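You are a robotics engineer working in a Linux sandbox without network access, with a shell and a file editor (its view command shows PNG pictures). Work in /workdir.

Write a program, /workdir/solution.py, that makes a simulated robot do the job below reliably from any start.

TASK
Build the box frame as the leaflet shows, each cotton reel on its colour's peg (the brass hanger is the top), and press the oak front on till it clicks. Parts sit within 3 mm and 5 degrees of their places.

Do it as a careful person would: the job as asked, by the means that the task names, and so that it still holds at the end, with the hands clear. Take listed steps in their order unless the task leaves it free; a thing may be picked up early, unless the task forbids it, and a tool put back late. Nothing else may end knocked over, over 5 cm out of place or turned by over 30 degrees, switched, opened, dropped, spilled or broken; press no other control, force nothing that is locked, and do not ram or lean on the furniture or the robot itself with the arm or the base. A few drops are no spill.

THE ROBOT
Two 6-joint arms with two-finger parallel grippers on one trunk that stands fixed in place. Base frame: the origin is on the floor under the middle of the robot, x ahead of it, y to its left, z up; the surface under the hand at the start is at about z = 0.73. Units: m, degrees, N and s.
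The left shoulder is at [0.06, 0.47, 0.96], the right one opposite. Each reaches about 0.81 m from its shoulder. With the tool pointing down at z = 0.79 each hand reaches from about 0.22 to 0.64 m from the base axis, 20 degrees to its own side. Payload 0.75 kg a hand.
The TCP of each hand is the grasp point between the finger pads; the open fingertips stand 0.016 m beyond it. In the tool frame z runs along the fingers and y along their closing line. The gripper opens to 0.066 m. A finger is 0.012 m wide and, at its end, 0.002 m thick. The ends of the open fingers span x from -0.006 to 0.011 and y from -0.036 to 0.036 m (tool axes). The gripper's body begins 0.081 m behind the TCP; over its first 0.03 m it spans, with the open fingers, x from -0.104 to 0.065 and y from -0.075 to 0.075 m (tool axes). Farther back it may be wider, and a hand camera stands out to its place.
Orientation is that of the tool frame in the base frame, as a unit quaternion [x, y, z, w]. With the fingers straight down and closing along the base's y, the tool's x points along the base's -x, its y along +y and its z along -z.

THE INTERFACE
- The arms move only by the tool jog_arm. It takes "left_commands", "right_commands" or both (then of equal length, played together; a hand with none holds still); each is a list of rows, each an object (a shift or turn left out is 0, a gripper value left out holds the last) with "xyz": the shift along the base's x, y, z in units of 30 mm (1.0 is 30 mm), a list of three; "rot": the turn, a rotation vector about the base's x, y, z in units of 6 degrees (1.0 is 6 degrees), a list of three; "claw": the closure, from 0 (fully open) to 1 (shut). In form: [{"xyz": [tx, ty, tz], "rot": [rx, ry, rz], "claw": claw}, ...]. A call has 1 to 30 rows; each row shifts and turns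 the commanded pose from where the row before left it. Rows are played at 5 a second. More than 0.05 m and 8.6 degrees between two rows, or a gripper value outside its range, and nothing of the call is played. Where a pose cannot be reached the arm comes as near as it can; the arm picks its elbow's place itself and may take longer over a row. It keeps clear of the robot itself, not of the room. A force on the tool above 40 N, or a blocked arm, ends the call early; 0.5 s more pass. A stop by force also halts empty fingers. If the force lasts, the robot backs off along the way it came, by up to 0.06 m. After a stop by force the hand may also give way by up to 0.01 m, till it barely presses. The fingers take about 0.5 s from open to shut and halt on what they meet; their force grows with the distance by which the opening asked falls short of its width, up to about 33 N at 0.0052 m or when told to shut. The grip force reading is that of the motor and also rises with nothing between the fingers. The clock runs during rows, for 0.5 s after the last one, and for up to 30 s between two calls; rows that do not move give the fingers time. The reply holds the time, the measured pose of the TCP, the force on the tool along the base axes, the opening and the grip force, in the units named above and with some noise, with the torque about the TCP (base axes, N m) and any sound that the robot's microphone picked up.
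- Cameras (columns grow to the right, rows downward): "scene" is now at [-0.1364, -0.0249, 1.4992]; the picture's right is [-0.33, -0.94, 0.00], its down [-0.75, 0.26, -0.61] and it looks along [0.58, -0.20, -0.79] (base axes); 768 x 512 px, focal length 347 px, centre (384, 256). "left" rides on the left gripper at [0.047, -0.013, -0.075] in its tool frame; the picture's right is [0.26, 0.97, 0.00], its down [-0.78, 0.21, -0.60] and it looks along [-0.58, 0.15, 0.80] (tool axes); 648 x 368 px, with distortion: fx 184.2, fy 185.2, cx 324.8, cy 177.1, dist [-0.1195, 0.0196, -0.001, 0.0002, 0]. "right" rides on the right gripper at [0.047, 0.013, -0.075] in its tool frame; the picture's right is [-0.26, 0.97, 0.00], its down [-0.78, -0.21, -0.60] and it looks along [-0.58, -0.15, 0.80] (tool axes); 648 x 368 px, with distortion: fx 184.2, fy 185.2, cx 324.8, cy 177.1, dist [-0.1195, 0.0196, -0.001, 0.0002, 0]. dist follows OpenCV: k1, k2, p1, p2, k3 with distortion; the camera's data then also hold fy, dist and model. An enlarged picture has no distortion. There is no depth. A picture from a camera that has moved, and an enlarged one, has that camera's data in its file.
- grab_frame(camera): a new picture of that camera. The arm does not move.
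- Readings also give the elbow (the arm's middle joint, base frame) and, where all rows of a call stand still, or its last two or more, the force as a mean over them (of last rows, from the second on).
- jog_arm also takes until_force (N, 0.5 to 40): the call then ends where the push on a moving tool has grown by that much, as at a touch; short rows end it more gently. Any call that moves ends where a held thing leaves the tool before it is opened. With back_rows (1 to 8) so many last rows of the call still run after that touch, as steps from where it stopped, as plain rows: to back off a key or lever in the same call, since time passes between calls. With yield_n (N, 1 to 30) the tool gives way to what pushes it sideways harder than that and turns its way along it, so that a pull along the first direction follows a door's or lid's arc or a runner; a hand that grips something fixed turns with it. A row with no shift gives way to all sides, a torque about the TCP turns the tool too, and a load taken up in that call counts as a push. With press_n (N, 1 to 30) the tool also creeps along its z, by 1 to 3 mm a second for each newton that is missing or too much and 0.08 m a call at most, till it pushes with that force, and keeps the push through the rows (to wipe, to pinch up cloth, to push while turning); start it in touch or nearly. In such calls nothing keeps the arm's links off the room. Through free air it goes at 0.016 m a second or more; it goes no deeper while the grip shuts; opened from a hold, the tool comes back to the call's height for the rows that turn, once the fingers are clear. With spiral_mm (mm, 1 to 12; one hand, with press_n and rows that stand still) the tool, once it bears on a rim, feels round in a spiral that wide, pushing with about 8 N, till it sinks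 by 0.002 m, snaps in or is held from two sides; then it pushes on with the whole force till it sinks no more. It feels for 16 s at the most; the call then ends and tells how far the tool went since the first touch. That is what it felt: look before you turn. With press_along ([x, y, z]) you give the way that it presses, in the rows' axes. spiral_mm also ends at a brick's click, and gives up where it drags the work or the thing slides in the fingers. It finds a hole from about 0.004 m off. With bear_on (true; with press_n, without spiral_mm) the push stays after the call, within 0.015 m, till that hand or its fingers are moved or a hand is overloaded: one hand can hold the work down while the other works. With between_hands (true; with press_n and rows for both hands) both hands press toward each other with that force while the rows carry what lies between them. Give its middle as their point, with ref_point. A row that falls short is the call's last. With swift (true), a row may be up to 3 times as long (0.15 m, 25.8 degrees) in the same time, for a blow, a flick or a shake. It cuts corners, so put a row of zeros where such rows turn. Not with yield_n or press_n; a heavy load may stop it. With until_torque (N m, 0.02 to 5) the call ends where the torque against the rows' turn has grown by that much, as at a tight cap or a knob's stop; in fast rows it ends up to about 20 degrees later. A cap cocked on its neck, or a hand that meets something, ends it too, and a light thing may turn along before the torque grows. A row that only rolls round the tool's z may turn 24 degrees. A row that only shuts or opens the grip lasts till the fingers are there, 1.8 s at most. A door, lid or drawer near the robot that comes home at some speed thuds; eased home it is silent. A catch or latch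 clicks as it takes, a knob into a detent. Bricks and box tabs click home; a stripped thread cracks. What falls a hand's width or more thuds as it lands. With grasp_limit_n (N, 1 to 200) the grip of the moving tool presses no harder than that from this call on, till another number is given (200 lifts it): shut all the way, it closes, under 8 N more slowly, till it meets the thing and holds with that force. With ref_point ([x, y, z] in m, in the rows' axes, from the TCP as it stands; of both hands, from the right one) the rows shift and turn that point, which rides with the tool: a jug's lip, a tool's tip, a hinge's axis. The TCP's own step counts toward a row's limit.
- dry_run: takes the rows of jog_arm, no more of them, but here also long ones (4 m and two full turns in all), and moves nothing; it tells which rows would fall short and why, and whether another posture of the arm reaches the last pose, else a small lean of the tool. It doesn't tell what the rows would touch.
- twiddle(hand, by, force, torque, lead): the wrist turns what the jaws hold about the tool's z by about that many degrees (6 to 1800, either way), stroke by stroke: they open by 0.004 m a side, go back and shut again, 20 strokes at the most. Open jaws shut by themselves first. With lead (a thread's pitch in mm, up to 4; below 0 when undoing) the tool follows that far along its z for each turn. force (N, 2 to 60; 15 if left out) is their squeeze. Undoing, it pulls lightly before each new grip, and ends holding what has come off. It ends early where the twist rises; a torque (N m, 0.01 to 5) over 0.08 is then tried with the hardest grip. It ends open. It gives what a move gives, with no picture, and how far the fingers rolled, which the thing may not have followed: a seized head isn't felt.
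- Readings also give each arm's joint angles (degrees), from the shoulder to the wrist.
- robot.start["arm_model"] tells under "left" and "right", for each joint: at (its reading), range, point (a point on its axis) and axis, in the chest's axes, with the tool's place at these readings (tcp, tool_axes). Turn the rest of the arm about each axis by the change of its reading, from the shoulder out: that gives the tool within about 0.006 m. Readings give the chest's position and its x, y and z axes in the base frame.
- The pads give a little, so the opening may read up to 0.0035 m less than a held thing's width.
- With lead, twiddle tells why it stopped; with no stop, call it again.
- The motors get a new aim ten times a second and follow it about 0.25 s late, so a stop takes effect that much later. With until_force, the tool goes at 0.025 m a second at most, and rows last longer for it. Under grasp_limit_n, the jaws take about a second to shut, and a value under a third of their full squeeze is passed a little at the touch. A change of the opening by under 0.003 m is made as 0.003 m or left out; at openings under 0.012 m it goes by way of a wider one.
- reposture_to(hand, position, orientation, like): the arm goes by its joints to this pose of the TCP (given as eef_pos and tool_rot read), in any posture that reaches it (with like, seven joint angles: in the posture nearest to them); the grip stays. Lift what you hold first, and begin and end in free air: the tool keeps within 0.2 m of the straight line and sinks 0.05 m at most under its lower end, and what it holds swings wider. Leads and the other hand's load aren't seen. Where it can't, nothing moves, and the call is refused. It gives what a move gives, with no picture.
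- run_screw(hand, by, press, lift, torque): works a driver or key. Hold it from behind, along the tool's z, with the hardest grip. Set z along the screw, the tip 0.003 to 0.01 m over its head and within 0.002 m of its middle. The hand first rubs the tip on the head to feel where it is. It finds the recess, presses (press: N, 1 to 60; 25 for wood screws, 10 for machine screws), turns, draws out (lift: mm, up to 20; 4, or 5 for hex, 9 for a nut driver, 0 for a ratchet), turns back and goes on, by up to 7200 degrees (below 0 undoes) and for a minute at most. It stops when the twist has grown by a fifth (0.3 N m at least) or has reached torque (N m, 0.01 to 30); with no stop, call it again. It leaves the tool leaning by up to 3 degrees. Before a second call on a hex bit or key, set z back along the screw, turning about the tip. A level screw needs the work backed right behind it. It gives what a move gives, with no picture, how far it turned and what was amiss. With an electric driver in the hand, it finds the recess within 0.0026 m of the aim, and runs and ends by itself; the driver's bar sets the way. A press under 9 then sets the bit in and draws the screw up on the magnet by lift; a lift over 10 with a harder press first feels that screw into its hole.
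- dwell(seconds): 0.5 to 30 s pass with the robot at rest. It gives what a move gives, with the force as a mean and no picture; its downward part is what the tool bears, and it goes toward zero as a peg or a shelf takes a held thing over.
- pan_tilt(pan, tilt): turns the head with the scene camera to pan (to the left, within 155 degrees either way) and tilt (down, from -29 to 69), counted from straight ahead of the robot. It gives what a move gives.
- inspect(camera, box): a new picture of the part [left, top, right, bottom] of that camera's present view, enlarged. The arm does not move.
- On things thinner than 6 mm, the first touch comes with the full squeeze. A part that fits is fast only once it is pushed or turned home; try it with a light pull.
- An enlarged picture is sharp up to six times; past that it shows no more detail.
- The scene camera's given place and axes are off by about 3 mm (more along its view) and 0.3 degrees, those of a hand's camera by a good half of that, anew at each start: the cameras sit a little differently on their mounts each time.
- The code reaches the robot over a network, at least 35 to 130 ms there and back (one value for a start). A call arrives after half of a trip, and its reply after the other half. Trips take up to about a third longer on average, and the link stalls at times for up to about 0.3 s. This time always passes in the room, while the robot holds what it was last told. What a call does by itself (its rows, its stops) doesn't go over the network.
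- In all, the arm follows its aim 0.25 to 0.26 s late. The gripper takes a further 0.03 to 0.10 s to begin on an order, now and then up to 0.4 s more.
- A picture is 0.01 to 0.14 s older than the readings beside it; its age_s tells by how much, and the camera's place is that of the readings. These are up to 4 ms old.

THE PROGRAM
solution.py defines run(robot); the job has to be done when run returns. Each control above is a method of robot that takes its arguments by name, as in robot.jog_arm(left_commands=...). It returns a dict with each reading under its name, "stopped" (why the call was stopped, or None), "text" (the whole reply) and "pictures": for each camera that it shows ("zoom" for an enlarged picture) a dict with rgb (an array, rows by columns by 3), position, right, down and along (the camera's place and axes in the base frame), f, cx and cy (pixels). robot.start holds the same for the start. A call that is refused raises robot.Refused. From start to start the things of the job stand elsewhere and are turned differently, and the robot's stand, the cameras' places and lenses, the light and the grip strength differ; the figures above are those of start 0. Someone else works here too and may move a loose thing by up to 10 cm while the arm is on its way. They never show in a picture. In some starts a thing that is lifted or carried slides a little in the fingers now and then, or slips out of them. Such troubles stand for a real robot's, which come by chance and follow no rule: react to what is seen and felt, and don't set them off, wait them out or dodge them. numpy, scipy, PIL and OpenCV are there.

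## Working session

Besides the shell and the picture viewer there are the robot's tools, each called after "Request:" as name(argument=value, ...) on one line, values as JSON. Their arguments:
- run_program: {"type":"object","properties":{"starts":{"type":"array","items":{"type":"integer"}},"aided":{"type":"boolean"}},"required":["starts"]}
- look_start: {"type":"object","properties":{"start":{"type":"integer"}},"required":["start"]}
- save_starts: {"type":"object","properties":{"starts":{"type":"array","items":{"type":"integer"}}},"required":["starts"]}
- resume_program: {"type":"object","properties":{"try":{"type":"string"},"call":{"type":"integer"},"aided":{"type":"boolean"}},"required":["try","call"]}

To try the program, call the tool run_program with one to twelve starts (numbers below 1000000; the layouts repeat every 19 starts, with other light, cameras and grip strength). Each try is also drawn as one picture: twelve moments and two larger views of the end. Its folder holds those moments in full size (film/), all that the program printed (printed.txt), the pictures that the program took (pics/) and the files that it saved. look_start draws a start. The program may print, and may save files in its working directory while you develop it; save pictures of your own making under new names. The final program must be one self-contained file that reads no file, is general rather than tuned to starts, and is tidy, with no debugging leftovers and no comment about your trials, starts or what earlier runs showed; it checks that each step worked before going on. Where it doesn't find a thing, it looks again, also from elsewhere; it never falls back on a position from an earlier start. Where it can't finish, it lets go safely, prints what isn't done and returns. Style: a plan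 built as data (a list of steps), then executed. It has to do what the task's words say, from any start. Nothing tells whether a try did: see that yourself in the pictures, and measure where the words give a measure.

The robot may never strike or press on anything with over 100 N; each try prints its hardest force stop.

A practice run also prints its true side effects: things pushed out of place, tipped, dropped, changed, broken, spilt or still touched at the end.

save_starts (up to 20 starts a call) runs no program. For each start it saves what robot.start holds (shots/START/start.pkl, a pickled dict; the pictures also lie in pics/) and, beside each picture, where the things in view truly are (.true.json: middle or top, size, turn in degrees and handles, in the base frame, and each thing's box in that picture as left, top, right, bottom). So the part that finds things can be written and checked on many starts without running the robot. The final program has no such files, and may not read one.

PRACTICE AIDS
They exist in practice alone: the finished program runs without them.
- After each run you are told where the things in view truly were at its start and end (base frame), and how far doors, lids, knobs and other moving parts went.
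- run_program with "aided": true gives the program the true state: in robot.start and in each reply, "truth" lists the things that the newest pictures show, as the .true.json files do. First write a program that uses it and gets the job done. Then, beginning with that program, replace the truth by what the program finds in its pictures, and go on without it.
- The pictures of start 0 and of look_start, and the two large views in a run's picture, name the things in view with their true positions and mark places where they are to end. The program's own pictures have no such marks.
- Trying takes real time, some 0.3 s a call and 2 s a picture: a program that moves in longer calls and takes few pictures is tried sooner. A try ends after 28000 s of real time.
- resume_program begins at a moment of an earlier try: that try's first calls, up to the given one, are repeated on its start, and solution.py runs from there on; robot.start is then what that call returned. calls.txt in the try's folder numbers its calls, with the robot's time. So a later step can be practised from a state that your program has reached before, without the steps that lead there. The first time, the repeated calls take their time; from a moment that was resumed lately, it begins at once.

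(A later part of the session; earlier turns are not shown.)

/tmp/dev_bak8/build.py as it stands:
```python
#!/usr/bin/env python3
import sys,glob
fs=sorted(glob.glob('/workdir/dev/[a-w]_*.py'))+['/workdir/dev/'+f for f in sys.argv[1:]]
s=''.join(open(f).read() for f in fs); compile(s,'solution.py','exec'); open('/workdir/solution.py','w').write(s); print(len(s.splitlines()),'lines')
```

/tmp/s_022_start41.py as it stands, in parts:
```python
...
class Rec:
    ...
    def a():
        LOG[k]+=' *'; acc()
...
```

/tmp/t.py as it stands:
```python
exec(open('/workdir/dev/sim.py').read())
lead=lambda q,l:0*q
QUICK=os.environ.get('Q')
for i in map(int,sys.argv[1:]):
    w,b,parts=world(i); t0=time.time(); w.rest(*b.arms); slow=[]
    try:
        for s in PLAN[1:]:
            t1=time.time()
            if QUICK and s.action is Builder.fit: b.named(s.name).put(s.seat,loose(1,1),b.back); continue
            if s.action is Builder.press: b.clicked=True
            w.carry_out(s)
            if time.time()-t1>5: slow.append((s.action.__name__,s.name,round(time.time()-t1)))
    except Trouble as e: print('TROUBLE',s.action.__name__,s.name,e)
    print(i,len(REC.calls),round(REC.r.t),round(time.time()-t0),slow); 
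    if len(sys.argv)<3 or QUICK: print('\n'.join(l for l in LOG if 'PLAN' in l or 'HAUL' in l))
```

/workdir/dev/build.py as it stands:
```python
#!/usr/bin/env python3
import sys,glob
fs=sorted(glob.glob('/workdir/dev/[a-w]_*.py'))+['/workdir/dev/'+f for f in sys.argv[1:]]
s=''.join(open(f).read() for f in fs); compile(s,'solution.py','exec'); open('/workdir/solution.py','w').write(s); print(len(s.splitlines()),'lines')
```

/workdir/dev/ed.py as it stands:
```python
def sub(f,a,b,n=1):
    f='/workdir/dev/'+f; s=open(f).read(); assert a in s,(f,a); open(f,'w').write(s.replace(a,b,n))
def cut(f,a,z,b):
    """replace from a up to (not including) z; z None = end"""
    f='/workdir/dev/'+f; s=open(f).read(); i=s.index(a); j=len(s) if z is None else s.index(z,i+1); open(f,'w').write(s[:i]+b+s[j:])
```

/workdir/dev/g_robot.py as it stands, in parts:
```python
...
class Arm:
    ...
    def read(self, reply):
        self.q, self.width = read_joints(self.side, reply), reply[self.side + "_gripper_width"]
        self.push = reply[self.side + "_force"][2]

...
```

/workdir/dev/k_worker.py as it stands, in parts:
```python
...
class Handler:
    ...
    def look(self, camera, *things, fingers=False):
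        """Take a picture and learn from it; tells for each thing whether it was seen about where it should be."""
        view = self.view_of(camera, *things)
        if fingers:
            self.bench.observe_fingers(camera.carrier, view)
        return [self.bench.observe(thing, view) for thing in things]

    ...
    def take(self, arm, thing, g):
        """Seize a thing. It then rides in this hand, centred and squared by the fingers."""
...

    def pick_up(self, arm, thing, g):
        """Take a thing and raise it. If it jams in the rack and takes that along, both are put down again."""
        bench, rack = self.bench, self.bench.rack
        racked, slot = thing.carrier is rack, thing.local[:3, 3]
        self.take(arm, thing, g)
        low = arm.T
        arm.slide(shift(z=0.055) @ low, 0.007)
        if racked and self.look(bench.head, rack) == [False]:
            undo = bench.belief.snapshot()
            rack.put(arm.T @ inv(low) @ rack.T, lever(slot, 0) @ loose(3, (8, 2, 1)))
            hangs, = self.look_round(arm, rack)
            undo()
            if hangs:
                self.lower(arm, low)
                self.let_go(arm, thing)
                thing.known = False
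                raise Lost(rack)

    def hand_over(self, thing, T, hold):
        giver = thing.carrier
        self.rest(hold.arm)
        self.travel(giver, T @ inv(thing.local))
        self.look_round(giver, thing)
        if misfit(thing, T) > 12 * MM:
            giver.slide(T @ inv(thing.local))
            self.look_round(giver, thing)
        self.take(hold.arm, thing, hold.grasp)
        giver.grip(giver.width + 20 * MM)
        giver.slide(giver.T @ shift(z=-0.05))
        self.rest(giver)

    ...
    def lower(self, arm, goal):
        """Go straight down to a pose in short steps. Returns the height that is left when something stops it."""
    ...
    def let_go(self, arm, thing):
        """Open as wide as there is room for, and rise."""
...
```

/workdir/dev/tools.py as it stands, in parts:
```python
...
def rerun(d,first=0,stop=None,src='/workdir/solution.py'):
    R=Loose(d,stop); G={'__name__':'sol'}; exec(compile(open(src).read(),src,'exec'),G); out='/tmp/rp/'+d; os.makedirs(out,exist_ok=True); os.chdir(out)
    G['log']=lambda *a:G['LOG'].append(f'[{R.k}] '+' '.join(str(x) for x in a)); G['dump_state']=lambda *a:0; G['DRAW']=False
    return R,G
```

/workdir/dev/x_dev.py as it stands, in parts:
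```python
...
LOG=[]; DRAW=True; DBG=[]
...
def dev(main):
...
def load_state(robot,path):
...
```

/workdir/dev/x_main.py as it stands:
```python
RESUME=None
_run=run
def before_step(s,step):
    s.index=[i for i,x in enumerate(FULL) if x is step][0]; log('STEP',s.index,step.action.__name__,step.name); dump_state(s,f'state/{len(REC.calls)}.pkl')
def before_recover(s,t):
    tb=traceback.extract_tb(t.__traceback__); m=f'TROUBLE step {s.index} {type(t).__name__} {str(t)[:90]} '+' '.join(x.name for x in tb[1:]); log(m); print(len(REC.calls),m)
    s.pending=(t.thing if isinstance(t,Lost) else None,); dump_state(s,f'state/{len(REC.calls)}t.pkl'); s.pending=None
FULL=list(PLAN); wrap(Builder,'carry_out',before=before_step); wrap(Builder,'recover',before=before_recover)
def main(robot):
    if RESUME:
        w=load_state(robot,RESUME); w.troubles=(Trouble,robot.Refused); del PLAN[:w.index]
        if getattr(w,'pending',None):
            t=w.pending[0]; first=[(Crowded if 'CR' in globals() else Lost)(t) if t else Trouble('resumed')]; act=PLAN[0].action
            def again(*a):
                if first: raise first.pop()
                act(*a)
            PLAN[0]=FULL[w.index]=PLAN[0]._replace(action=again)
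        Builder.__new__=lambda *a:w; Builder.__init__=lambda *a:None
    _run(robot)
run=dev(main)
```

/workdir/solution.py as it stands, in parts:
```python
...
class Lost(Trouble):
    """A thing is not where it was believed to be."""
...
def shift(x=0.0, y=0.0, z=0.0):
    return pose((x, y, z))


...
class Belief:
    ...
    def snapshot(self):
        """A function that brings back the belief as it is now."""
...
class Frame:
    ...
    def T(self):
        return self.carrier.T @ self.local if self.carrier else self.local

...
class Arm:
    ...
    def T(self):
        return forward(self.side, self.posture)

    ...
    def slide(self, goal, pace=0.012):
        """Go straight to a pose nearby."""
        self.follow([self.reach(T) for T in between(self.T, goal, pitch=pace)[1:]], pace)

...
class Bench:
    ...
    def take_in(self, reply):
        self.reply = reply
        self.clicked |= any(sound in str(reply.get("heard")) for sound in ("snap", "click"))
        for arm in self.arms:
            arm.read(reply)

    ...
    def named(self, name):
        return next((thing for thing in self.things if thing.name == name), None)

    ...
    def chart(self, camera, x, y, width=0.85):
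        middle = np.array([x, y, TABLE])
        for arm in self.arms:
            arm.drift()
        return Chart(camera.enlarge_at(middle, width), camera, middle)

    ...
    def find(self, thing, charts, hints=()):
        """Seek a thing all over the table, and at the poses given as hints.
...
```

```bash
cd /workdir && cat > /tmp/rr.py <<'E'
exec(open('/workdir/dev/tools.py').read())
R,G=rerun(sys.argv[1],0,int(sys.argv[2])); G['DRAW']=True
G['run'](R)
print('\n'.join(l[:200] for l in G['LOG'][-int(sys.argv[3]):]))
E
timeout 500 python /tmp/rr.py 051_start148 56 5; cd /tmp/rp/051_start148/ov && python -c "
import cv2,numpy as np
ims=[cv2.resize(cv2.imread(f'{n:04d}.jpg'),(500,320)) for n in (47,48,49)]; cv2.imwrite('/tmp/a.png',np.hstack(ims))"
```

```text
30 TROUBLE step 18 Lost the left short divider is not where it was again
retrieved [353.8 339.7 751.9 -20.1  -0.4  -5.6] rack
calls 50 real 55 cpu 78Traceback (most recent call last):
  File "/tmp/rr.py", line 3, in <module>
    G['run'](R)
    ~~~~~~~~^^^
  File "/workdir/solution.py", line 2218, in run
    try: main(REC)
         ~~~~^^^^^
  File "/workdir/solution.py", line 2308, in main
    _run(robot)
    ~~~~^^^^^^^
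  File "/workdir/solution.py", line 2168, in run
    builder.carry_out(step)
    ~~~~~~~~~~~~~~~~~^^^^^^
  File "/workdir/solution.py", line 2229, in g
    r=f(self,*a,**k)
  File "/workdir/solution.py", line 1898, in carry_out
    step.action(self, self.bench.named(step.name), step)
    ~~~~~~~~~~~^^^^^^^^^^^^^^^^^^^^^^^^^^^^^^^^^^^^^^^^^
  File "/workdir/solution.py", line 2304, in again
    act(*a)
    ~~~^^^^
  File "/workdir/solution.py", line 2021, in fit
    self.mount(thing)
    ~~~~~~~~~~^^^^^^^
  File "/workdir/solution.py", line 2010, in mount
    seat = seats[self.fetch(thing, [back.T @ seat for seat in seats])]
                 ~~~~~~~~~~^^^^^^^^^^^^^^^^^^^^^^^^^^^^^^^^^^^^^^^^^^
  File "/workdir/solution.py", line 1698, in fetch
    self.pick_up(first.arm, thing, first.grasp)
    ~~~~~~~~~~~~^^^^^^^^^^^^^^^^^^^^^^^^^^^^^^^
  File "/workdir/solution.py", line 1676, in pick_up
    self.let_go(arm, thing)
    ~~~~~~~~~~~^^^^^^^^^^^^
  File "/workdir/solution.py", line 1723, in let_go
    arm.grip(max(arm.width + max(np.arange(6, 21, 2) * MM, key=room), 12.5 * MM))
    ~~~~~~~~^^^^^^^^^^^^^^^^^^^^^^^^^^^^^^^^^^^^^^^^^^^^^^^^^^^^^^^^^^^^^^^^^^^^^
  File "/workdir/solution.py", line 2229, in g
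    r=f(self,*a,**k)
  File "/workdir/solution.py", line 981, in grip
    self.send([self.aim] * 3, opening, **options)
    ~~~~~~~~~^^^^^^^^^^^^^^^^^^^^^^^^^^^^^^^^^^^^
  File "/workdir/solution.py", line 931, in send
    reply = self.robot.jog_arm(**{self.side + "_commands": rows}, **options)
  File "/workdir/solution.py", line 2187, in f
    r=getattr(s.r,name)(**kw); s.calls.append((name,kw,{**r,'pictures':{k:{a:b for a,b in p.items() if a!='rgb'} for k,p in r['pictures'].items()}}))
  File "<string>", line 96, in f
End: call 57 jog_arm None
```

View /tmp/a.png

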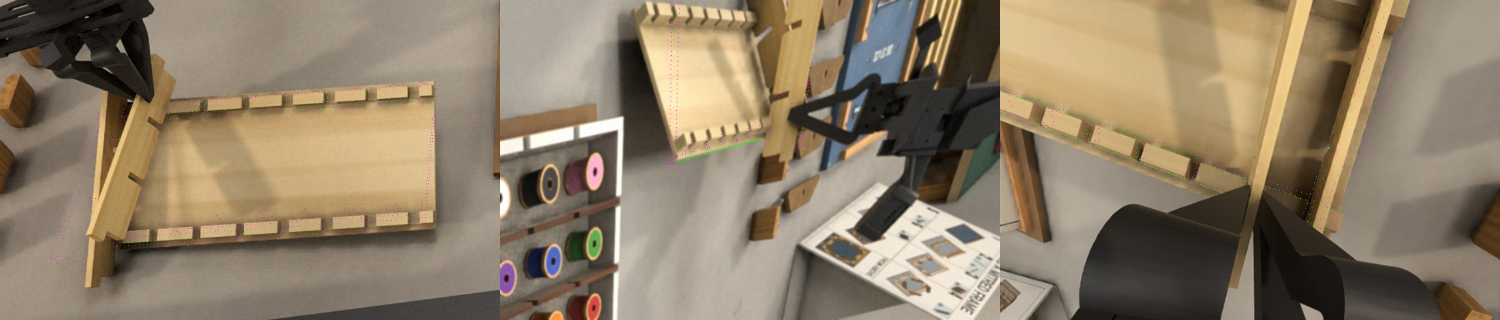

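```bash
cd /workdir && python - <<'E'
exec(open('dev/ed.py').read())
f='k_worker.py'
cut(f,"    def pick_up(self","    def hand_over(self",'''    def is_on_table(self, thing):
        """Whether a thing still stands on the table, if perhaps a little aside."""
        bench = self.bench
        if self.look(bench.head, thing) == [False]:
            undo = bench.belief.snapshot()
            bench.find(thing, [bench.chart(bench.head, *thing.T[:2, 3])])
            if any(self.look(arm.camera, thing) == [False] for arm in bench.arms):
                undo()
                return False
        return True

    def pick_up(self, arm, thing, g):
        """Take a thing and raise it. If it jams in the rack and takes that along, both are put down again."""
        rack, source = self.bench.rack, thing.carrier
        self.take(arm, thing, g)
        low = arm.T
        arm.slide(shift(z=0.055) @ low, 0.007)
        if source is rack and not self.is_on_table(rack):
            self.lower(arm, low)
            self.let_go(arm, thing)
            thing.known = False
            raise Lost(rack)

''')
E
python dev/build.py x_dev.py x_main.py; cat >> solution.py <<'E'
def main(robot):
    w=load_state(robot,'/workdir/runs/051_start148/state/30t.pkl'); b=w.bench; b.take_in(robot.start)
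    b.named('left short divider').known=False
    print(w.is_on_table(b.rack)); print('\n'.join(LOG))
run=dev(main)
E
```

```text
2291 lines
```

Request:
resume_program(try="045_start148", call=545)

```text
start 148: the program ran to its end; ended at 894 s after 3 calls; force stops 0; side effects: rf across is still touched; picture: runs/052_start148/film.png
truly, at the start (base frame, m): box frame back middle [0.445, -0.079, 0.749], turned -94.0 degrees; long lining strip middle [0.327, 0.118, 0.757], turned -6.0 degrees; long lining strip middle [0.331, 0.154, 0.757], turned -6.0 degrees; short lining strip middle [0.334, 0.189, 0.757], turned -6.0 degrees; short lining strip middle [0.338, 0.225, 0.757], turned -6.0 degrees; long divider middle [0.341, 0.261, 0.752], turned -6.0 degrees; long divider middle [0.345, 0.297, 0.752], turned -6.0 degrees; short divider middle [0.348, 0.333, 0.752], turned -6.0 degrees; short divider middle [0.352, 0.369, 0.752], turned -6.0 degrees; red cotton reel middle [0.256, -0.462, 0.744], turned -82.0 degrees; orange cotton reel middle [0.311, -0.377, 0.744], turned -90.0 degrees; yellow cotton reel middle [0.241, -0.287, 0.744], turned -96.0 degrees; green cotton reel middle [0.301, -0.42, 0.744], turned -84.0 degrees; blue cotton reel middle [0.242, -0.172, 0.744], turned -83.0 degrees; purple cotton reel middle [0.294, -0.253, 0.744], turned -78.0 degrees; pink cotton reel middle [0.262, -0.367, 0.744], turned -96.0 degrees
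truly, at the end (base frame, m): box frame back middle [0.445, -0.079, 0.749], turned -94.0 degrees; long lining strip middle [0.514, -0.084, 0.761], turned 85.0 degrees; long lining strip middle [0.347, -0.071, 0.761], turned 86.0 degrees; short lining strip middle [0.438, 0.021, 0.761], turned 176.0 degrees; short lining strip middle [0.423, -0.176, 0.761], turned 176.0 degrees; long divider middle [0.458, -0.08, 0.766], turned 86.0 degrees; long divider middle [0.403, -0.076, 0.766], turned 86.0 degrees; short divider middle [0.359, 0.335, 0.806], turned -6.0 degrees; short divider middle [0.355, 0.369, 0.806], turned -6.0 degrees; red cotton reel middle [0.491, -0.017, 0.764], turned 109.0 degrees; orange cotton reel middle [0.485, -0.082, 0.764], turned -34.0 degrees; yellow cotton reel middle [0.481, -0.146, 0.764], turned -40.0 degrees; green cotton reel middle [0.435, -0.013, 0.764], turned -171.0 degrees; blue cotton reel middle [0.431, -0.078, 0.764], turned 108.0 degrees; purple cotton reel middle [0.425, -0.142, 0.764], turned -87.0 degrees; pink cotton reel middle [0.38, -0.009, 0.764], turned 80.0 degrees
False
[1]   obs rack False s.03n35-|s.03n41- [0. 0. 0. 0. 0. 0.]
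[2] FIND rack True [336.1 248.9 730.    0.    0.1  -5.2]
[3]   obs rack False l.27n96-|l.22n89- [0. 0. 0. 0. 0. 0.]
calls 3 real 8 cpu 5
```

```bash
cd /workdir && python dev/build.py && python /tmp/lint.py; timeout 500 python /tmp/t.py 3 2>&1 | tail -2; python dev/build.py x_dev.py x_main.py; df -h /workdir | tail -1
```

```text
2179 lines
unused def run
[280] HAUL oak front right c0.0 tip[110.    0.   46.5] lean-0 cam90 11 [-155.2  -79.7    0.1   -0.    -0.    -9.4]
[293] HAUL back right c0.2 tip[32.5  0.  34. ] lean-10 cam-90 7 [  10.  -112.6    0.     0.     0.     0. ]
2291 lines
/dev/vda        252G   15G   67G  18% /
```

Request:
run_program(starts=[154,155,159,160,161,162,163,164,165,166,167,168])

```text
start 154: the program ran to its end; ended at 1583 s after 908 calls; force stops 0; side effects: none; picture: runs/053_start154/film.png
truly, at the start (base frame, m): box frame back middle [0.46, -0.077, 0.749], turned 92.0 degrees; long lining strip middle [0.497, 0.111, 0.757], turned -5.0 degrees; long lining strip middle [0.499, 0.147, 0.757], turned -5.0 degrees; short lining strip middle [0.502, 0.183, 0.757], turned -5.0 degrees; short lining strip middle [0.505, 0.219, 0.757], turned -5.0 degrees; long divider middle [0.508, 0.255, 0.752], turned -5.0 degrees; long divider middle [0.511, 0.291, 0.752], turned -5.0 degrees; short divider middle [0.514, 0.327, 0.752], turned -5.0 degrees; short divider middle [0.516, 0.363, 0.752], turned -5.0 degrees; red cotton reel middle [0.417, -0.517, 0.744], turned -123.0 degrees; orange cotton reel middle [0.409, -0.364, 0.744], turned -101.0 degrees; yellow cotton reel middle [0.349, -0.304, 0.744], turned -94.0 degrees; green cotton reel middle [0.357, -0.471, 0.744], turned -117.0 degrees; blue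 cotton reel middle [0.347, -0.256, 0.744], turned -108.0 degrees; purple cotton reel middle [0.41, -0.26, 0.744], turned -88.0 degrees; pink cotton reel middle [0.419, -0.418, 0.744], turned -82.0 degrees
truly, at the end (base frame, m): box frame back middle [0.402, -0.167, 0.749], turned 91.0 degrees; long lining strip middle [0.332, -0.168, 0.761], turned -89.0 degrees; long lining strip middle [0.5, -0.166, 0.761], turned -89.0 degrees; short lining strip middle [0.417, -0.266, 0.761], turned 1.0 degrees; short lining strip middle [0.416, -0.067, 0.761], turned -179.0 degrees; long divider middle [0.389, -0.167, 0.766], turned -90.0 degrees; long divider middle [0.444, -0.167, 0.766], turned -90.0 degrees; short divider middle [0.417, -0.199, 0.766], turned -179.0 degrees; short divider middle [0.416, -0.134, 0.766], turned 1.0 degrees; red cotton reel middle [0.362, -0.232, 0.764], turned -32.0 degrees; orange cotton reel middle [0.361, -0.167, 0.764], turned -22.0 degrees; yellow cotton reel middle [0.361, -0.102, 0.764], turned 175.0 degrees; green cotton reel middle [0.417, -0.231, 0.764], turned -111.0 degrees; blue cotton reel middle [0.416, -0.167, 0.764], turned 43.0 degrees; purple cotton reel middle [0.416, -0.101, 0.764], turned -22.0 degrees; pink cotton reel middle [0.471, -0.23, 0.764], turned -50.0 degrees
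57 TROUBLE step 3 Lost the orange reel is not where it was fit mount fetch pick_up take seize approach glance
The box frame is built, and its front has clicked home.
calls 908 real 2931 cpu 401

start 155: the program ran to its end; ended at 1696 s after 842 calls; force stops 3, the hardest at 48 N; side effects: none; picture: runs/053_start155/film.png
truly, at the start (base frame, m): box frame back middle [0.524, -0.053, 0.749], turned -90.0 degrees; long lining strip middle [0.497, 0.144, 0.757], turned 20.0 degrees; long lining strip middle [0.485, 0.178, 0.757], turned 20.0 degrees; short lining strip middle [0.473, 0.212, 0.757], turned 20.0 degrees; short lining strip middle [0.461, 0.245, 0.757], turned 20.0 degrees; long divider middle [0.448, 0.279, 0.752], turned 20.0 degrees; long divider middle [0.436, 0.313, 0.752], turned 20.0 degrees; short divider middle [0.424, 0.347, 0.752], turned 20.0 degrees; short divider middle [0.412, 0.381, 0.752], turned 20.0 degrees; red cotton reel middle [0.337, -0.506, 0.744], turned -113.0 degrees; orange cotton reel middle [0.408, -0.385, 0.744], turned -90.0 degrees; yellow cotton reel middle [0.331, -0.307, 0.744], turned -78.0 degrees; green cotton reel middle [0.401, -0.435, 0.744], turned -81.0 degrees; blue cotton reel middle [0.358, -0.161, 0.744], turned -144.0 degrees; purple cotton reel middle [0.401, -0.281, 0.744], turned -66.0 degrees; pink cotton reel middle [0.364, -0.368, 0.744], turned -89.0 degrees
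truly, at the end (base frame, m): box frame back middle [0.42, -0.049, 0.749], turned -87.0 degrees; long lining strip middle [0.491, -0.046, 0.761], turned -87.0 degrees; long lining strip middle [0.322, -0.054, 0.761], turned 92.0 degrees; short lining strip middle [0.407, 0.05, 0.787], turned 3.0 degrees; short lining strip middle [0.429, -0.215, 0.734], turned -179.0 degrees; long divider middle [0.431, -0.049, 0.781], turned 89.0 degrees; long divider middle [0.402, -0.508, 0.732], turned 57.0 degrees; short divider middle [0.434, -0.486, 0.75], turned 140.0 degrees; short divider middle [0.374, -0.433, 0.746], turned -120.0 degrees; red cotton reel middle [0.457, 0.018, 0.764], turned 56.0 degrees; orange cotton reel middle [0.46, -0.047, 0.764], turned 4.0 degrees; yellow cotton reel middle [0.464, -0.112, 0.764], turned 164.0 degrees; green cotton reel middle [0.403, 0.016, 0.764], turned 21.0 degrees; blue cotton reel middle [0.405, -0.05, 0.764], turned -19.0 degrees; purple cotton reel middle [0.408, -0.114, 0.764], turned 102.0 degrees; pink cotton reel middle [0.347, 0.013, 0.764], turned 180.0 degrees
35 TROUBLE step 2 Lost the red reel is not where it was fit mount fetch pick_up take seize approach
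638 TROUBLE step 19 Lost the lower long divider is not where it was fit mount audit
676 TROUBLE step 19 Crowded the fingers cannot get at the left short divider g recover mount set_down fetch pick_up take seize approach
721 TROUBLE step 19 Lost the lower long divider is not where it was g recover mount fetch pick_up take seize approach
728 TROUBLE step 19 Crowded the fingers cannot get at the lower long divider g recover mount fetch g transfer
737 TROUBLE step 19 Trouble the right arm was stopped: stopped in row 5 (right hand): the force on the tool passed its g recover make_room draw_clear slide follow advance send
740 TROUBLE step 19 Crowded the fingers cannot get at the lower long divider g recover mount fetch g transfer
749 TROUBLE step 19 Trouble the right arm was stopped: stopped in row 4 (right hand): the force on the tool passed its g recover make_room draw_clear slide follow advance send
752 TROUBLE step 19 Crowded the fingers cannot get at the lower long divider g recover mount fetch g transfer
761 TROUBLE step 19 Trouble the right arm was stopped: stopped in row 4 (right hand): the force on the tool passed its g recover make_room draw_clear slide follow advance send
764 TROUBLE step 19 Crowded the fingers cannot get at the lower long divider g recover mount fetch g transfer
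779 TROUBLE step 19 Crowded the fingers cannot get at the lower long divider g recover mount fetch g transfer
797 TROUBLE step 19 Crowded the fingers cannot get at the lower long divider g recover mount fetch g transfer
812 TROUBLE step 19 Crowded the fingers cannot get at the lower long divider g recover mount fetch g transfer
827 TROUBLE step 19 Crowded the fingers cannot get at the lower long divider g recover mount fetch g transfer
Stopped: the fingers cannot get at the lower long divider. Not done: fit the right short divider, line up the oak front, draw on the oak front, press the oak front, check the oak front.
calls 842 real 3030 cpu 614

start 159: the program ran to its end; ended at 1539 s after 828 calls; force stops 0; side effects: none; picture: runs/053_start159/film.png
truly, at the start (base frame, m): box frame back middle [0.386, -0.116, 0.749], turned -79.0 degrees; long lining strip middle [0.374, 0.069, 0.757], turned -10.0 degrees; long lining strip middle [0.38, 0.104, 0.757], turned -10.0 degrees; short lining strip middle [0.387, 0.14, 0.757], turned -10.0 degrees; short lining strip middle [0.393, 0.175, 0.757], turned -10.0 degrees; long divider middle [0.399, 0.211, 0.752], turned -10.0 degrees; long divider middle [0.405, 0.246, 0.752], turned -10.0 degrees; short divider middle [0.412, 0.282, 0.752], turned -10.0 degrees; short divider middle [0.418, 0.317, 0.752], turned -10.0 degrees; red cotton reel middle [0.262, -0.564, 0.744], turned -92.0 degrees; orange cotton reel middle [0.311, -0.44, 0.744], turned -88.0 degrees; yellow cotton reel middle [0.256, -0.333, 0.744], turned -101.0 degrees; green cotton reel middle [0.299, -0.494, 0.744], turned -85.0 degrees; blue cotton reel middle [0.251, -0.289, 0.744], turned -89.0 degrees; purple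 cotton reel middle [0.304, -0.304, 0.744], turned -91.0 degrees; pink cotton reel middle [0.265, -0.41, 0.744], turned -84.0 degrees
truly, at the end (base frame, m): box frame back middle [0.433, -0.166, 0.749], turned -79.0 degrees; long lining strip middle [0.501, -0.153, 0.761], turned -79.0 degrees; long lining strip middle [0.336, -0.186, 0.761], turned -79.0 degrees; short lining strip middle [0.4, -0.072, 0.761], turned -169.0 degrees; short lining strip middle [0.438, -0.266, 0.761], turned -169.0 degrees; long divider middle [0.446, -0.164, 0.766], turned 101.0 degrees; long divider middle [0.392, -0.175, 0.766], turned 101.0 degrees; short divider middle [0.413, -0.138, 0.766], turned 11.0 degrees; short divider middle [0.425, -0.201, 0.766], turned -169.0 degrees; red cotton reel middle [0.46, -0.095, 0.764], turned -161.0 degrees; orange cotton reel middle [0.472, -0.158, 0.764], turned -75.0 degrees; yellow cotton reel middle [0.485, -0.222, 0.764], turned -25.0 degrees; green cotton reel middle [0.406, -0.105, 0.764], turned -73.0 degrees; blue cotton reel middle [0.419, -0.169, 0.764], turned -72.0 degrees; purple cotton reel middle [0.431, -0.232, 0.764], turned -50.0 degrees; pink cotton reel middle [0.352, -0.116, 0.764], turned 33.0 degrees
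203 TROUBLE step 8 Lost the pink reel is not where it was fit mount fetch pick_up take seize approach glance
The box frame is built, and its front has clicked home.
calls 828 real 3053 cpu 521

start 160: the program ran to its end; ended at 2017 s after 1057 calls; force stops 0; side effects: none; picture: runs/053_start160/film.png
truly, at the start (base frame, m): box frame back middle [0.492, -0.109, 0.749], turned -173.0 degrees; long lining strip middle [0.429, 0.105, 0.757], turned 16.0 degrees; long lining strip middle [0.419, 0.139, 0.757], turned 16.0 degrees; short lining strip middle [0.409, 0.174, 0.757], turned 16.0 degrees; short lining strip middle [0.399, 0.209, 0.757], turned 16.0 degrees; long divider middle [0.389, 0.243, 0.752], turned 16.0 degrees; long divider middle [0.379, 0.278, 0.752], turned 16.0 degrees; short divider middle [0.369, 0.312, 0.752], turned 16.0 degrees; short divider middle [0.359, 0.347, 0.752], turned 16.0 degrees; red cotton reel middle [0.354, -0.549, 0.744], turned 50.0 degrees; orange cotton reel middle [0.358, -0.424, 0.744], turned 165.0 degrees; yellow cotton reel middle [0.28, -0.35, 0.744], turned -95.0 degrees; green cotton reel middle [0.288, -0.518, 0.744], turned -112.0 degrees; blue cotton reel middle [0.299, -0.231, 0.744], turned -121.0 degrees; purple cotton reel middle [0.341, -0.285, 0.744], turned -77.0 degrees; pink cotton reel middle [0.304, -0.398, 0.744], turned -80.0 degrees
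truly, at the end (base frame, m): box frame back middle [0.42, -0.18, 0.749], turned -172.0 degrees; long lining strip middle [0.406, -0.082, 0.761], turned -172.0 degrees; long lining strip middle [0.43, -0.249, 0.761], turned 8.0 degrees; short lining strip middle [0.516, -0.152, 0.761], turned 98.0 degrees; short lining strip middle [0.32, -0.18, 0.761], turned 98.0 degrees; long divider middle [0.422, -0.193, 0.766], turned -172.0 degrees; long divider middle [0.415, -0.139, 0.766], turned -172.0 degrees; short divider middle [0.45, -0.161, 0.766], turned 98.0 degrees; short divider middle [0.386, -0.17, 0.766], turned 98.0 degrees; red cotton reel middle [0.49, -0.211, 0.764], turned -45.0 degrees; orange cotton reel middle [0.425, -0.22, 0.764], turned 180.0 degrees; yellow cotton reel middle [0.361, -0.229, 0.764], turned -103.0 degrees; green cotton reel middle [0.482, -0.156, 0.764], turned 120.0 degrees; blue cotton reel middle [0.418, -0.166, 0.764], turned 106.0 degrees; purple cotton reel middle [0.354, -0.174, 0.764], turned -176.0 degrees; pink cotton reel middle [0.475, -0.102, 0.764], turned -152.0 degrees
60 TROUBLE step 3 Lost the orange reel is not where it was fit mount fetch pick_up take seize approach glance
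372 TROUBLE step 12 Trouble the right arm was stopped: stopped in row 9 (right hand): the held thing left the tool; th fit mount fetch pick_up slide follow advance send
381 TROUBLE step 12 Crowded the fingers cannot get at the top lining fit mount fetch g transfer
393 TROUBLE step 12 Trouble the left arm was stopped: stopped in row 8 (left hand): the held thing left the tool; the  g recover make_room set_down fetch pick_up slide follow advance send
415 TROUBLE step 12 Lost the top lining is not where it was fit mount fetch pick_up take seize
425 TROUBLE step 12 Lost the bottom lining is not where it was fit mount fetch pick_up take seize approach glance
The box frame is built, and its front has clicked home.
calls 1057 real 3442 cpu 572

start 161: the program ran to its end; ended at 1399 s after 829 calls; force stops 0; side effects: none; picture: runs/053_start161/film.png
truly, at the start (base frame, m): box frame back middle [0.493, -0.065, 0.749], turned -179.0 degrees; long lining strip middle [0.518, 0.118, 0.757], turned -19.0 degrees; long lining strip middle [0.53, 0.152, 0.757], turned -19.0 degrees; short lining strip middle [0.542, 0.186, 0.757], turned -19.0 degrees; short lining strip middle [0.553, 0.22, 0.757], turned -19.0 degrees; long divider middle [0.565, 0.254, 0.752], turned -19.0 degrees; long divider middle [0.577, 0.288, 0.752], turned -19.0 degrees; short divider middle [0.589, 0.322, 0.752], turned -19.0 degrees; short divider middle [0.601, 0.356, 0.752], turned -19.0 degrees; red cotton reel middle [0.357, -0.473, 0.744], turned -65.0 degrees; orange cotton reel middle [0.402, -0.371, 0.744], turned -102.0 degrees; yellow cotton reel middle [0.34, -0.294, 0.744], turned -108.0 degrees; green cotton reel middle [0.413, -0.443, 0.744],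 turned -90.0 degrees; blue cotton reel middle [0.348, -0.236, 0.744], turned -87.0 degrees; purple cotton reel middle [0.401, -0.258, 0.744], turned -101.0 degrees; pink cotton reel middle [0.339, -0.344, 0.744], turned -94.0 degrees
truly, at the end (base frame, m): box frame back middle [0.417, -0.178, 0.749], turned -179.0 degrees; long lining strip middle [0.419, -0.248, 0.761], turned 1.0 degrees; long lining strip middle [0.415, -0.08, 0.761], turned 1.0 degrees; short lining strip middle [0.516, -0.162, 0.761], turned -89.0 degrees; short lining strip middle [0.318, -0.167, 0.761], turned -88.0 degrees; long divider middle [0.417, -0.192, 0.766], turned 1.0 degrees; long divider middle [0.416, -0.137, 0.766], turned 1.0 degrees; short divider middle [0.449, -0.164, 0.766], turned -89.0 degrees; short divider middle [0.384, -0.165, 0.766], turned -89.0 degrees; red cotton reel middle [0.483, -0.217, 0.764], turned 86.0 degrees; orange cotton reel middle [0.418, -0.218, 0.764], turned 146.0 degrees; yellow cotton reel middle [0.353, -0.22, 0.764], turned -92.0 degrees; green cotton reel middle [0.482, -0.162, 0.764], turned 22.0 degrees; blue cotton reel middle [0.417, -0.164, 0.764], turned 112.0 degrees; purple cotton reel middle [0.352, -0.165, 0.764], turned 159.0 degrees; pink cotton reel middle [0.481, -0.107, 0.764], turned 23.0 degrees
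64 TROUBLE step 3 Lost the oak front is not where it was fit mount fetch pick_up take seize approach glance
The box frame is built, and its front has clicked home.
calls 829 real 2812 cpu 412

start 162: the program ran to its end; ended at 1429 s after 836 calls; force stops 0; side effects: none; picture: runs/053_start162/film.png
truly, at the start (base frame, m): box frame back middle [0.417, -0.067, 0.749], turned -89.0 degrees; long lining strip middle [0.399, 0.125, 0.757], turned 3.0 degrees; long lining strip middle [0.397, 0.161, 0.757], turned 3.0 degrees; short lining strip middle [0.396, 0.197, 0.757], turned 3.0 degrees; short lining strip middle [0.394, 0.233, 0.757], turned 3.0 degrees; long divider middle [0.392, 0.268, 0.752], turned 3.0 degrees; long divider middle [0.391, 0.304, 0.752], turned 3.0 degrees; short divider middle [0.389, 0.34, 0.752], turned 3.0 degrees; short divider middle [0.387, 0.376, 0.752], turned 3.0 degrees; red cotton reel middle [0.297, -0.506, 0.744], turned -95.0 degrees; orange cotton reel middle [0.382, -0.371, 0.744], turned 13.0 degrees; yellow cotton reel middle [0.312, -0.307, 0.744], turned -106.0 degrees; green cotton reel middle [0.344, -0.482, 0.744], turned -88.0 degrees; blue cotton reel middle [0.288, -0.24, 0.744], turned -93.0 degrees; purple cotton reel middle [0.369, -0.255, 0.744], turned -66.0 degrees; pink cotton reel middle [0.29, -0.356, 0.744], turned -92.0 degrees
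truly, at the end (base frame, m): box frame back middle [0.434, -0.169, 0.749], turned -89.0 degrees; long lining strip middle [0.504, -0.169, 0.761], turned -89.0 degrees; long lining strip middle [0.336, -0.17, 0.761], turned -89.0 degrees; short lining strip middle [0.418, -0.07, 0.761], turned 1.0 degrees; short lining strip middle [0.421, -0.269, 0.761], turned -179.0 degrees; long divider middle [0.447, -0.17, 0.766], turned 91.0 degrees; long divider middle [0.392, -0.17, 0.766], turned 91.0 degrees; short divider middle [0.419, -0.137, 0.766], turned -180.0 degrees; short divider middle [0.42, -0.202, 0.766], turned 0.0 degrees; red cotton reel middle [0.473, -0.104, 0.764], turned 132.0 degrees; orange cotton reel middle [0.475, -0.168, 0.764], turned 67.0 degrees; yellow cotton reel middle [0.475, -0.233, 0.764], turned -90.0 degrees; green cotton reel middle [0.419, -0.104, 0.764], turned -177.0 degrees; blue cotton reel middle [0.42, -0.17, 0.764], turned -65.0 degrees; purple cotton reel middle [0.421, -0.234, 0.764], turned 69.0 degrees; pink cotton reel middle [0.364, -0.105, 0.764], turned 84.0 degrees
The box frame is built, and its front has clicked home.
calls 836 real 2802 cpu 391

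start 163: the program ran to its end; ended at 1335 s after 772 calls; force stops 0; side effects: none; picture: runs/053_start163/film.png
truly, at the start (base frame, m): box frame back middle [0.445, -0.069, 0.749], turned -180.0 degrees; long lining strip middle [0.452, 0.101, 0.757], turned 9.0 degrees; long lining strip middle [0.446, 0.136, 0.757], turned 9.0 degrees; short lining strip middle [0.441, 0.172, 0.757], turned 9.0 degrees; short lining strip middle [0.435, 0.207, 0.757], turned 9.0 degrees; long divider middle [0.43, 0.243, 0.752], turned 9.0 degrees; long divider middle [0.424, 0.278, 0.752], turned 9.0 degrees; short divider middle [0.418, 0.314, 0.752], turned 9.0 degrees; short divider middle [0.413, 0.35, 0.752], turned 9.0 degrees; red cotton reel middle [0.352, -0.468, 0.744], turned -85.0 degrees; orange cotton reel middle [0.411, -0.386, 0.744], turned -93.0 degrees; yellow cotton reel middle [0.342, -0.288, 0.744], turned -74.0 degrees; green cotton reel middle [0.413, -0.466, 0.744], turned -97.0 degrees; blue cotton reel middle [0.344, -0.243, 0.744], turned -92.0 degrees; purple cotton reel middle [0.398, -0.259, 0.744], turned 67.0 degrees; pink cotton reel middle [0.337, -0.347, 0.744], turned -89.0 degrees
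truly, at the end (base frame, m): box frame back middle [0.417, -0.18, 0.749], turned -179.0 degrees; long lining strip middle [0.418, -0.25, 0.761], turned 1.0 degrees; long lining strip middle [0.416, -0.081, 0.761], turned -179.0 degrees; short lining strip middle [0.516, -0.164, 0.761], turned -89.0 degrees; short lining strip middle [0.318, -0.166, 0.761], turned -89.0 degrees; long divider middle [0.417, -0.193, 0.766], turned -179.0 degrees; long divider middle [0.417, -0.138, 0.766], turned -179.0 degrees; short divider middle [0.45, -0.166, 0.766], turned 91.0 degrees; short divider middle [0.385, -0.166, 0.766], turned 91.0 degrees; red cotton reel middle [0.483, -0.22, 0.764], turned 172.0 degrees; orange cotton reel middle [0.418, -0.22, 0.764], turned 27.0 degrees; yellow cotton reel middle [0.353, -0.221, 0.764], turned -88.0 degrees; green cotton reel middle [0.482, -0.165, 0.764], turned 9.0 degrees; blue cotton reel middle [0.417, -0.165, 0.764], turned 132.0 degrees; purple cotton reel middle [0.352, -0.166, 0.764], turned -70.0 degrees; pink cotton reel middle [0.482, -0.11, 0.764], turned 22.0 degrees
The box frame is built, and its front has clicked home.
calls 772 real 2783 cpu 444

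start 164: the program ran to its end; ended at 1433 s after 844 calls; force stops 0; side effects: none; picture: runs/053_start164/film.png
truly, at the start (base frame, m): box frame back middle [0.482, -0.075, 0.749], turned -172.0 degrees; long lining strip middle [0.514, 0.12, 0.757], turned -10.0 degrees; long lining strip middle [0.52, 0.155, 0.757], turned -10.0 degrees; short lining strip middle [0.526, 0.191, 0.757], turned -10.0 degrees; short lining strip middle [0.532, 0.226, 0.757], turned -10.0 degrees; long divider middle [0.538, 0.262, 0.752], turned -10.0 degrees; long divider middle [0.545, 0.297, 0.752], turned -10.0 degrees; short divider middle [0.551, 0.333, 0.752], turned -10.0 degrees; short divider middle [0.557, 0.368, 0.752], turned -10.0 degrees; red cotton reel middle [0.334, -0.512, 0.744], turned -99.0 degrees; orange cotton reel middle [0.398, -0.39, 0.744], turned -76.0 degrees; yellow cotton reel middle [0.337, -0.296, 0.744], turned -86.0 degrees; green cotton reel middle [0.379, -0.474, 0.744], turned -93.0 degrees; blue cotton reel middle [0.363, -0.242, 0.744], turned -93.0 degrees; purple cotton reel middle [0.416, -0.249, 0.744], turned -90.0 degrees; pink cotton reel middle [0.342, -0.352, 0.744], turned -88.0 degrees
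truly, at the end (base frame, m): box frame back middle [0.422, -0.179, 0.749], turned -172.0 degrees; long lining strip middle [0.432, -0.248, 0.761], turned 8.0 degrees; long lining strip middle [0.409, -0.081, 0.761], turned 8.0 degrees; short lining strip middle [0.519, -0.152, 0.761], turned -82.0 degrees; short lining strip middle [0.322, -0.179, 0.761], turned -82.0 degrees; long divider middle [0.425, -0.193, 0.766], turned 8.0 degrees; long divider middle [0.417, -0.138, 0.766], turned 8.0 degrees; short divider middle [0.453, -0.161, 0.766], turned -82.0 degrees; short divider middle [0.389, -0.17, 0.766], turned -82.0 degrees; red cotton reel middle [0.492, -0.21, 0.764], turned -180.0 degrees; orange cotton reel middle [0.428, -0.218, 0.764], turned 32.0 degrees; yellow cotton reel middle [0.364, -0.228, 0.764], turned -74.0 degrees; green cotton reel middle [0.485, -0.155, 0.764], turned 35.0 degrees; blue cotton reel middle [0.42, -0.164, 0.764], turned 76.0 degrees; purple cotton reel middle [0.356, -0.173, 0.764], turned -75.0 degrees; pink cotton reel middle [0.477, -0.101, 0.764], turned -2.0 degrees
The box frame is built, and its front has clicked home.
calls 844 real 2858 cpu 441

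start 165: the program ran to its end; ended at 1418 s after 836 calls; force stops 0; side effects: none; picture: runs/053_start165/film.png
truly, at the start (base frame, m): box frame back middle [0.437, -0.135, 0.749], turned -93.0 degrees; long lining strip middle [0.395, 0.043, 0.757], turned 9.0 degrees; long lining strip middle [0.389, 0.078, 0.757], turned 9.0 degrees; short lining strip middle [0.384, 0.114, 0.757], turned 9.0 degrees; short lining strip middle [0.378, 0.149, 0.757], turned 9.0 degrees; long divider middle [0.372, 0.185, 0.752], turned 9.0 degrees; long divider middle [0.367, 0.221, 0.752], turned 9.0 degrees; short divider middle [0.361, 0.256, 0.752], turned 9.0 degrees; short divider middle [0.355, 0.292, 0.752], turned 9.0 degrees; red cotton reel middle [0.248, -0.522, 0.744], turned 137.0 degrees; orange cotton reel middle [0.306, -0.43, 0.744], turned -67.0 degrees; yellow cotton reel middle [0.243, -0.334, 0.744], turned -95.0 degrees; green cotton reel middle [0.322, -0.501, 0.744], turned -113.0 degrees; blue cotton reel middle [0.255, -0.242, 0.744], turned -104.0 degrees; purple cotton reel middle [0.293, -0.303, 0.744], turned 70.0 degrees; pink cotton reel middle [0.246, -0.387, 0.744], turned -122.0 degrees
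truly, at the end (base frame, m): box frame back middle [0.432, -0.166, 0.749], turned -93.0 degrees; long lining strip middle [0.501, -0.169, 0.761], turned 87.0 degrees; long lining strip middle [0.333, -0.16, 0.761], turned 87.0 degrees; short lining strip middle [0.422, -0.065, 0.761], turned 177.0 degrees; short lining strip middle [0.411, -0.264, 0.761], turned 177.0 degrees; long divider middle [0.444, -0.167, 0.766], turned 87.0 degrees; long divider middle [0.389, -0.164, 0.766], turned 87.0 degrees; short divider middle [0.418, -0.133, 0.766], turned -3.0 degrees; short divider middle [0.415, -0.197, 0.766], turned 177.0 degrees; red cotton reel middle [0.475, -0.102, 0.764], turned 14.0 degrees; orange cotton reel middle [0.472, -0.167, 0.764], turned -70.0 degrees; yellow cotton reel middle [0.468, -0.232, 0.764], turned -96.0 degrees; green cotton reel middle [0.421, -0.099, 0.764], turned -41.0 degrees; blue cotton reel middle [0.417, -0.164, 0.764], turned -92.0 degrees; purple cotton reel middle [0.413, -0.23, 0.764], turned 81.0 degrees; pink cotton reel middle [0.366, -0.096, 0.764], turned -72.0 degrees
The box frame is built, and its front has clicked home.
calls 836 real 2837 cpu 404

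start 166: the program ran to its end; ended at 1392 s after 812 calls; force stops 0; side effects: none; picture: runs/053_start166/film.png
truly, at the start (base frame, m): box frame back middle [0.45, -0.078, 0.749], turned 96.0 degrees; long lining strip middle [0.376, 0.141, 0.757], turned -21.0 degrees; long lining strip middle [0.389, 0.174, 0.757], turned -21.0 degrees; short lining strip middle [0.402, 0.208, 0.757], turned -21.0 degrees; short lining strip middle [0.416, 0.242, 0.757], turned -21.0 degrees; long divider middle [0.429, 0.275, 0.752], turned -21.0 degrees; long divider middle [0.442, 0.309, 0.752], turned -21.0 degrees; short divider middle [0.455, 0.342, 0.752], turned -21.0 degrees; short divider middle [0.468, 0.376, 0.752], turned -21.0 degrees; red cotton reel middle [0.333, -0.531, 0.744], turned -74.0 degrees; orange cotton reel middle [0.32, -0.371, 0.744], turned -84.0 degrees; yellow cotton reel middle [0.261, -0.284, 0.744], turned -94.0 degrees; green cotton reel middle [0.246, -0.472, 0.744], turned 79.0 degrees; blue cotton reel middle [0.281, -0.203, 0.744], turned -77.0 degrees; purple cotton reel middle [0.313, -0.265, 0.744], turned -83.0 degrees; pink cotton reel middle [0.237, -0.337, 0.744], turned -85.0 degrees
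truly, at the end (base frame, m): box frame back middle [0.407, -0.166, 0.749], turned 96.0 degrees; long lining strip middle [0.338, -0.174, 0.761], turned -84.0 degrees; long lining strip middle [0.505, -0.155, 0.761], turned 96.0 degrees; short lining strip middle [0.432, -0.262, 0.761], turned -174.0 degrees; short lining strip middle [0.41, -0.065, 0.761], turned -174.0 degrees; long divider middle [0.393, -0.168, 0.766], turned 96.0 degrees; long divider middle [0.448, -0.161, 0.766], turned 96.0 degrees; short divider middle [0.424, -0.197, 0.766], turned 6.0 degrees; short divider middle [0.417, -0.132, 0.766], turned -174.0 degrees; red cotton reel middle [0.374, -0.234, 0.764], turned -121.0 degrees; orange cotton reel middle [0.367, -0.17, 0.764], turned 27.0 degrees; yellow cotton reel middle [0.36, -0.105, 0.764], turned 152.0 degrees; green cotton reel middle [0.428, -0.229, 0.764], turned -153.0 degrees; blue cotton reel middle [0.421, -0.164, 0.764], turned 111.0 degrees; purple cotton reel middle [0.414, -0.099, 0.764], turned 13.0 degrees; pink cotton reel middle [0.483, -0.222, 0.764], turned 84.0 degrees
721 TROUBLE step 21 Trouble the right arm was stopped: stopped in row 7 (right hand): the held thing left the tool; th draw_on tow g tow follow advance send
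The box frame is built, and its front has clicked home.
calls 812 real 2773 cpu 407

start 167: the program ran to its end; ended at 1338 s after 800 calls; force stops 0; side effects: none; picture: runs/053_start167/film.png
truly, at the start (base frame, m): box frame back middle [0.445, -0.079, 0.749], turned -94.0 degrees; long lining strip middle [0.327, 0.118, 0.757], turned -6.0 degrees; long lining strip middle [0.331, 0.154, 0.757], turned -6.0 degrees; short lining strip middle [0.334, 0.189, 0.757], turned -6.0 degrees; short lining strip middle [0.338, 0.225, 0.757], turned -6.0 degrees; long divider middle [0.341, 0.261, 0.752], turned -6.0 degrees; long divider middle [0.345, 0.297, 0.752], turned -6.0 degrees; short divider middle [0.349, 0.333, 0.752], turned -6.0 degrees; short divider middle [0.352, 0.368, 0.752], turned -6.0 degrees; red cotton reel middle [0.256, -0.462, 0.744], turned -82.0 degrees; orange cotton reel middle [0.311, -0.377, 0.744], turned -90.0 degrees; yellow cotton reel middle [0.241, -0.287, 0.744], turned -96.0 degrees; green cotton reel middle [0.301, -0.42, 0.744], turned -84.0 degrees; blue cotton reel middle [0.242, -0.172, 0.744], turned -83.0 degrees; purple cotton reel middle [0.294, -0.253, 0.744], turned -78.0 degrees; pink cotton reel middle [0.262, -0.367, 0.744], turned -96.0 degrees
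truly, at the end (base frame, m): box frame back middle [0.434, -0.17, 0.749], turned -94.0 degrees; long lining strip middle [0.503, -0.175, 0.761], turned 86.0 degrees; long lining strip middle [0.335, -0.163, 0.761], turned 86.0 degrees; short lining strip middle [0.426, -0.07, 0.761], turned 176.0 degrees; short lining strip middle [0.411, -0.268, 0.761], turned 176.0 degrees; long divider middle [0.446, -0.172, 0.766], turned 86.0 degrees; long divider middle [0.391, -0.168, 0.766], turned 86.0 degrees; short divider middle [0.421, -0.137, 0.766], turned 176.0 degrees; short divider middle [0.416, -0.202, 0.766], turned -4.0 degrees; red cotton reel middle [0.479, -0.108, 0.764], turned 106.0 degrees; orange cotton reel middle [0.474, -0.173, 0.764], turned -34.0 degrees; yellow cotton reel middle [0.469, -0.238, 0.764], turned -26.0 degrees; green cotton reel middle [0.424, -0.104, 0.764], turned -174.0 degrees; blue cotton reel middle [0.42, -0.17, 0.764], turned 111.0 degrees; purple cotton reel middle [0.415, -0.234, 0.764], turned -111.0 degrees; pink cotton reel middle [0.37, -0.1, 0.764], turned 80.0 degrees
The box frame is built, and its front has clicked home.
calls 800 real 2541 cpu 384

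start 168: the program ran to its end; ended at 1442 s after 858 calls; force stops 0; side effects: none; picture: runs/053_start168/film.png
truly, at the start (base frame, m): box frame back middle [0.423, -0.081, 0.749], turned -81.0 degrees; long lining strip middle [0.446, 0.12, 0.757], turned -19.0 degrees; long lining strip middle [0.458, 0.154, 0.757], turned -19.0 degrees; short lining strip middle [0.47, 0.188, 0.757], turned -19.0 degrees; short lining strip middle [0.482, 0.222, 0.757], turned -19.0 degrees; long divider middle [0.493, 0.256, 0.752], turned -19.0 degrees; long divider middle [0.505, 0.29, 0.752], turned -19.0 degrees; short divider middle [0.517, 0.324, 0.752], turned -19.0 degrees; short divider middle [0.529, 0.358, 0.752], turned -19.0 degrees; red cotton reel middle [0.245, -0.49, 0.744], turned 115.0 degrees; orange cotton reel middle [0.333, -0.393, 0.744], turned -81.0 degrees; yellow cotton reel middle [0.249, -0.31, 0.744], turned 37.0 degrees; green cotton reel middle [0.299, -0.45, 0.744], turned 160.0 degrees; blue cotton reel middle [0.249, -0.18, 0.744], turned -75.0 degrees; purple cotton reel middle [0.34, -0.274, 0.744], turned -83.0 degrees; pink cotton reel middle [0.25, -0.36, 0.744], turned -78.0 degrees
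truly, at the end (base frame, m): box frame back middle [0.431, -0.164, 0.749], turned -81.0 degrees; long lining strip middle [0.499, -0.153, 0.761], turned -81.0 degrees; long lining strip middle [0.334, -0.181, 0.761], turned -81.0 degrees; short lining strip middle [0.4, -0.069, 0.761], turned -171.0 degrees; short lining strip middle [0.433, -0.264, 0.761], turned -171.0 degrees; long divider middle [0.444, -0.163, 0.766], turned 100.0 degrees; long divider middle [0.389, -0.172, 0.766], turned 100.0 degrees; short divider middle [0.411, -0.135, 0.766], turned -171.0 degrees; short divider middle [0.422, -0.199, 0.766], turned 9.0 degrees; red cotton reel middle [0.461, -0.094, 0.764], turned 14.0 degrees; orange cotton reel middle [0.47, -0.157, 0.764], turned 92.0 degrees; yellow cotton reel middle [0.481, -0.222, 0.764], turned 62.0 degrees; green cotton reel middle [0.406, -0.102, 0.764], turned -14.0 degrees; blue cotton reel middle [0.417, -0.166, 0.764], turned -34.0 degrees; purple cotton reel middle [0.427, -0.231, 0.764], turned -40.0 degrees; pink cotton reel middle [0.352, -0.111, 0.764], turned -2.0 degrees
The box frame is built, and its front has clicked home.
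calls 858 real 2840 cpu 433
```

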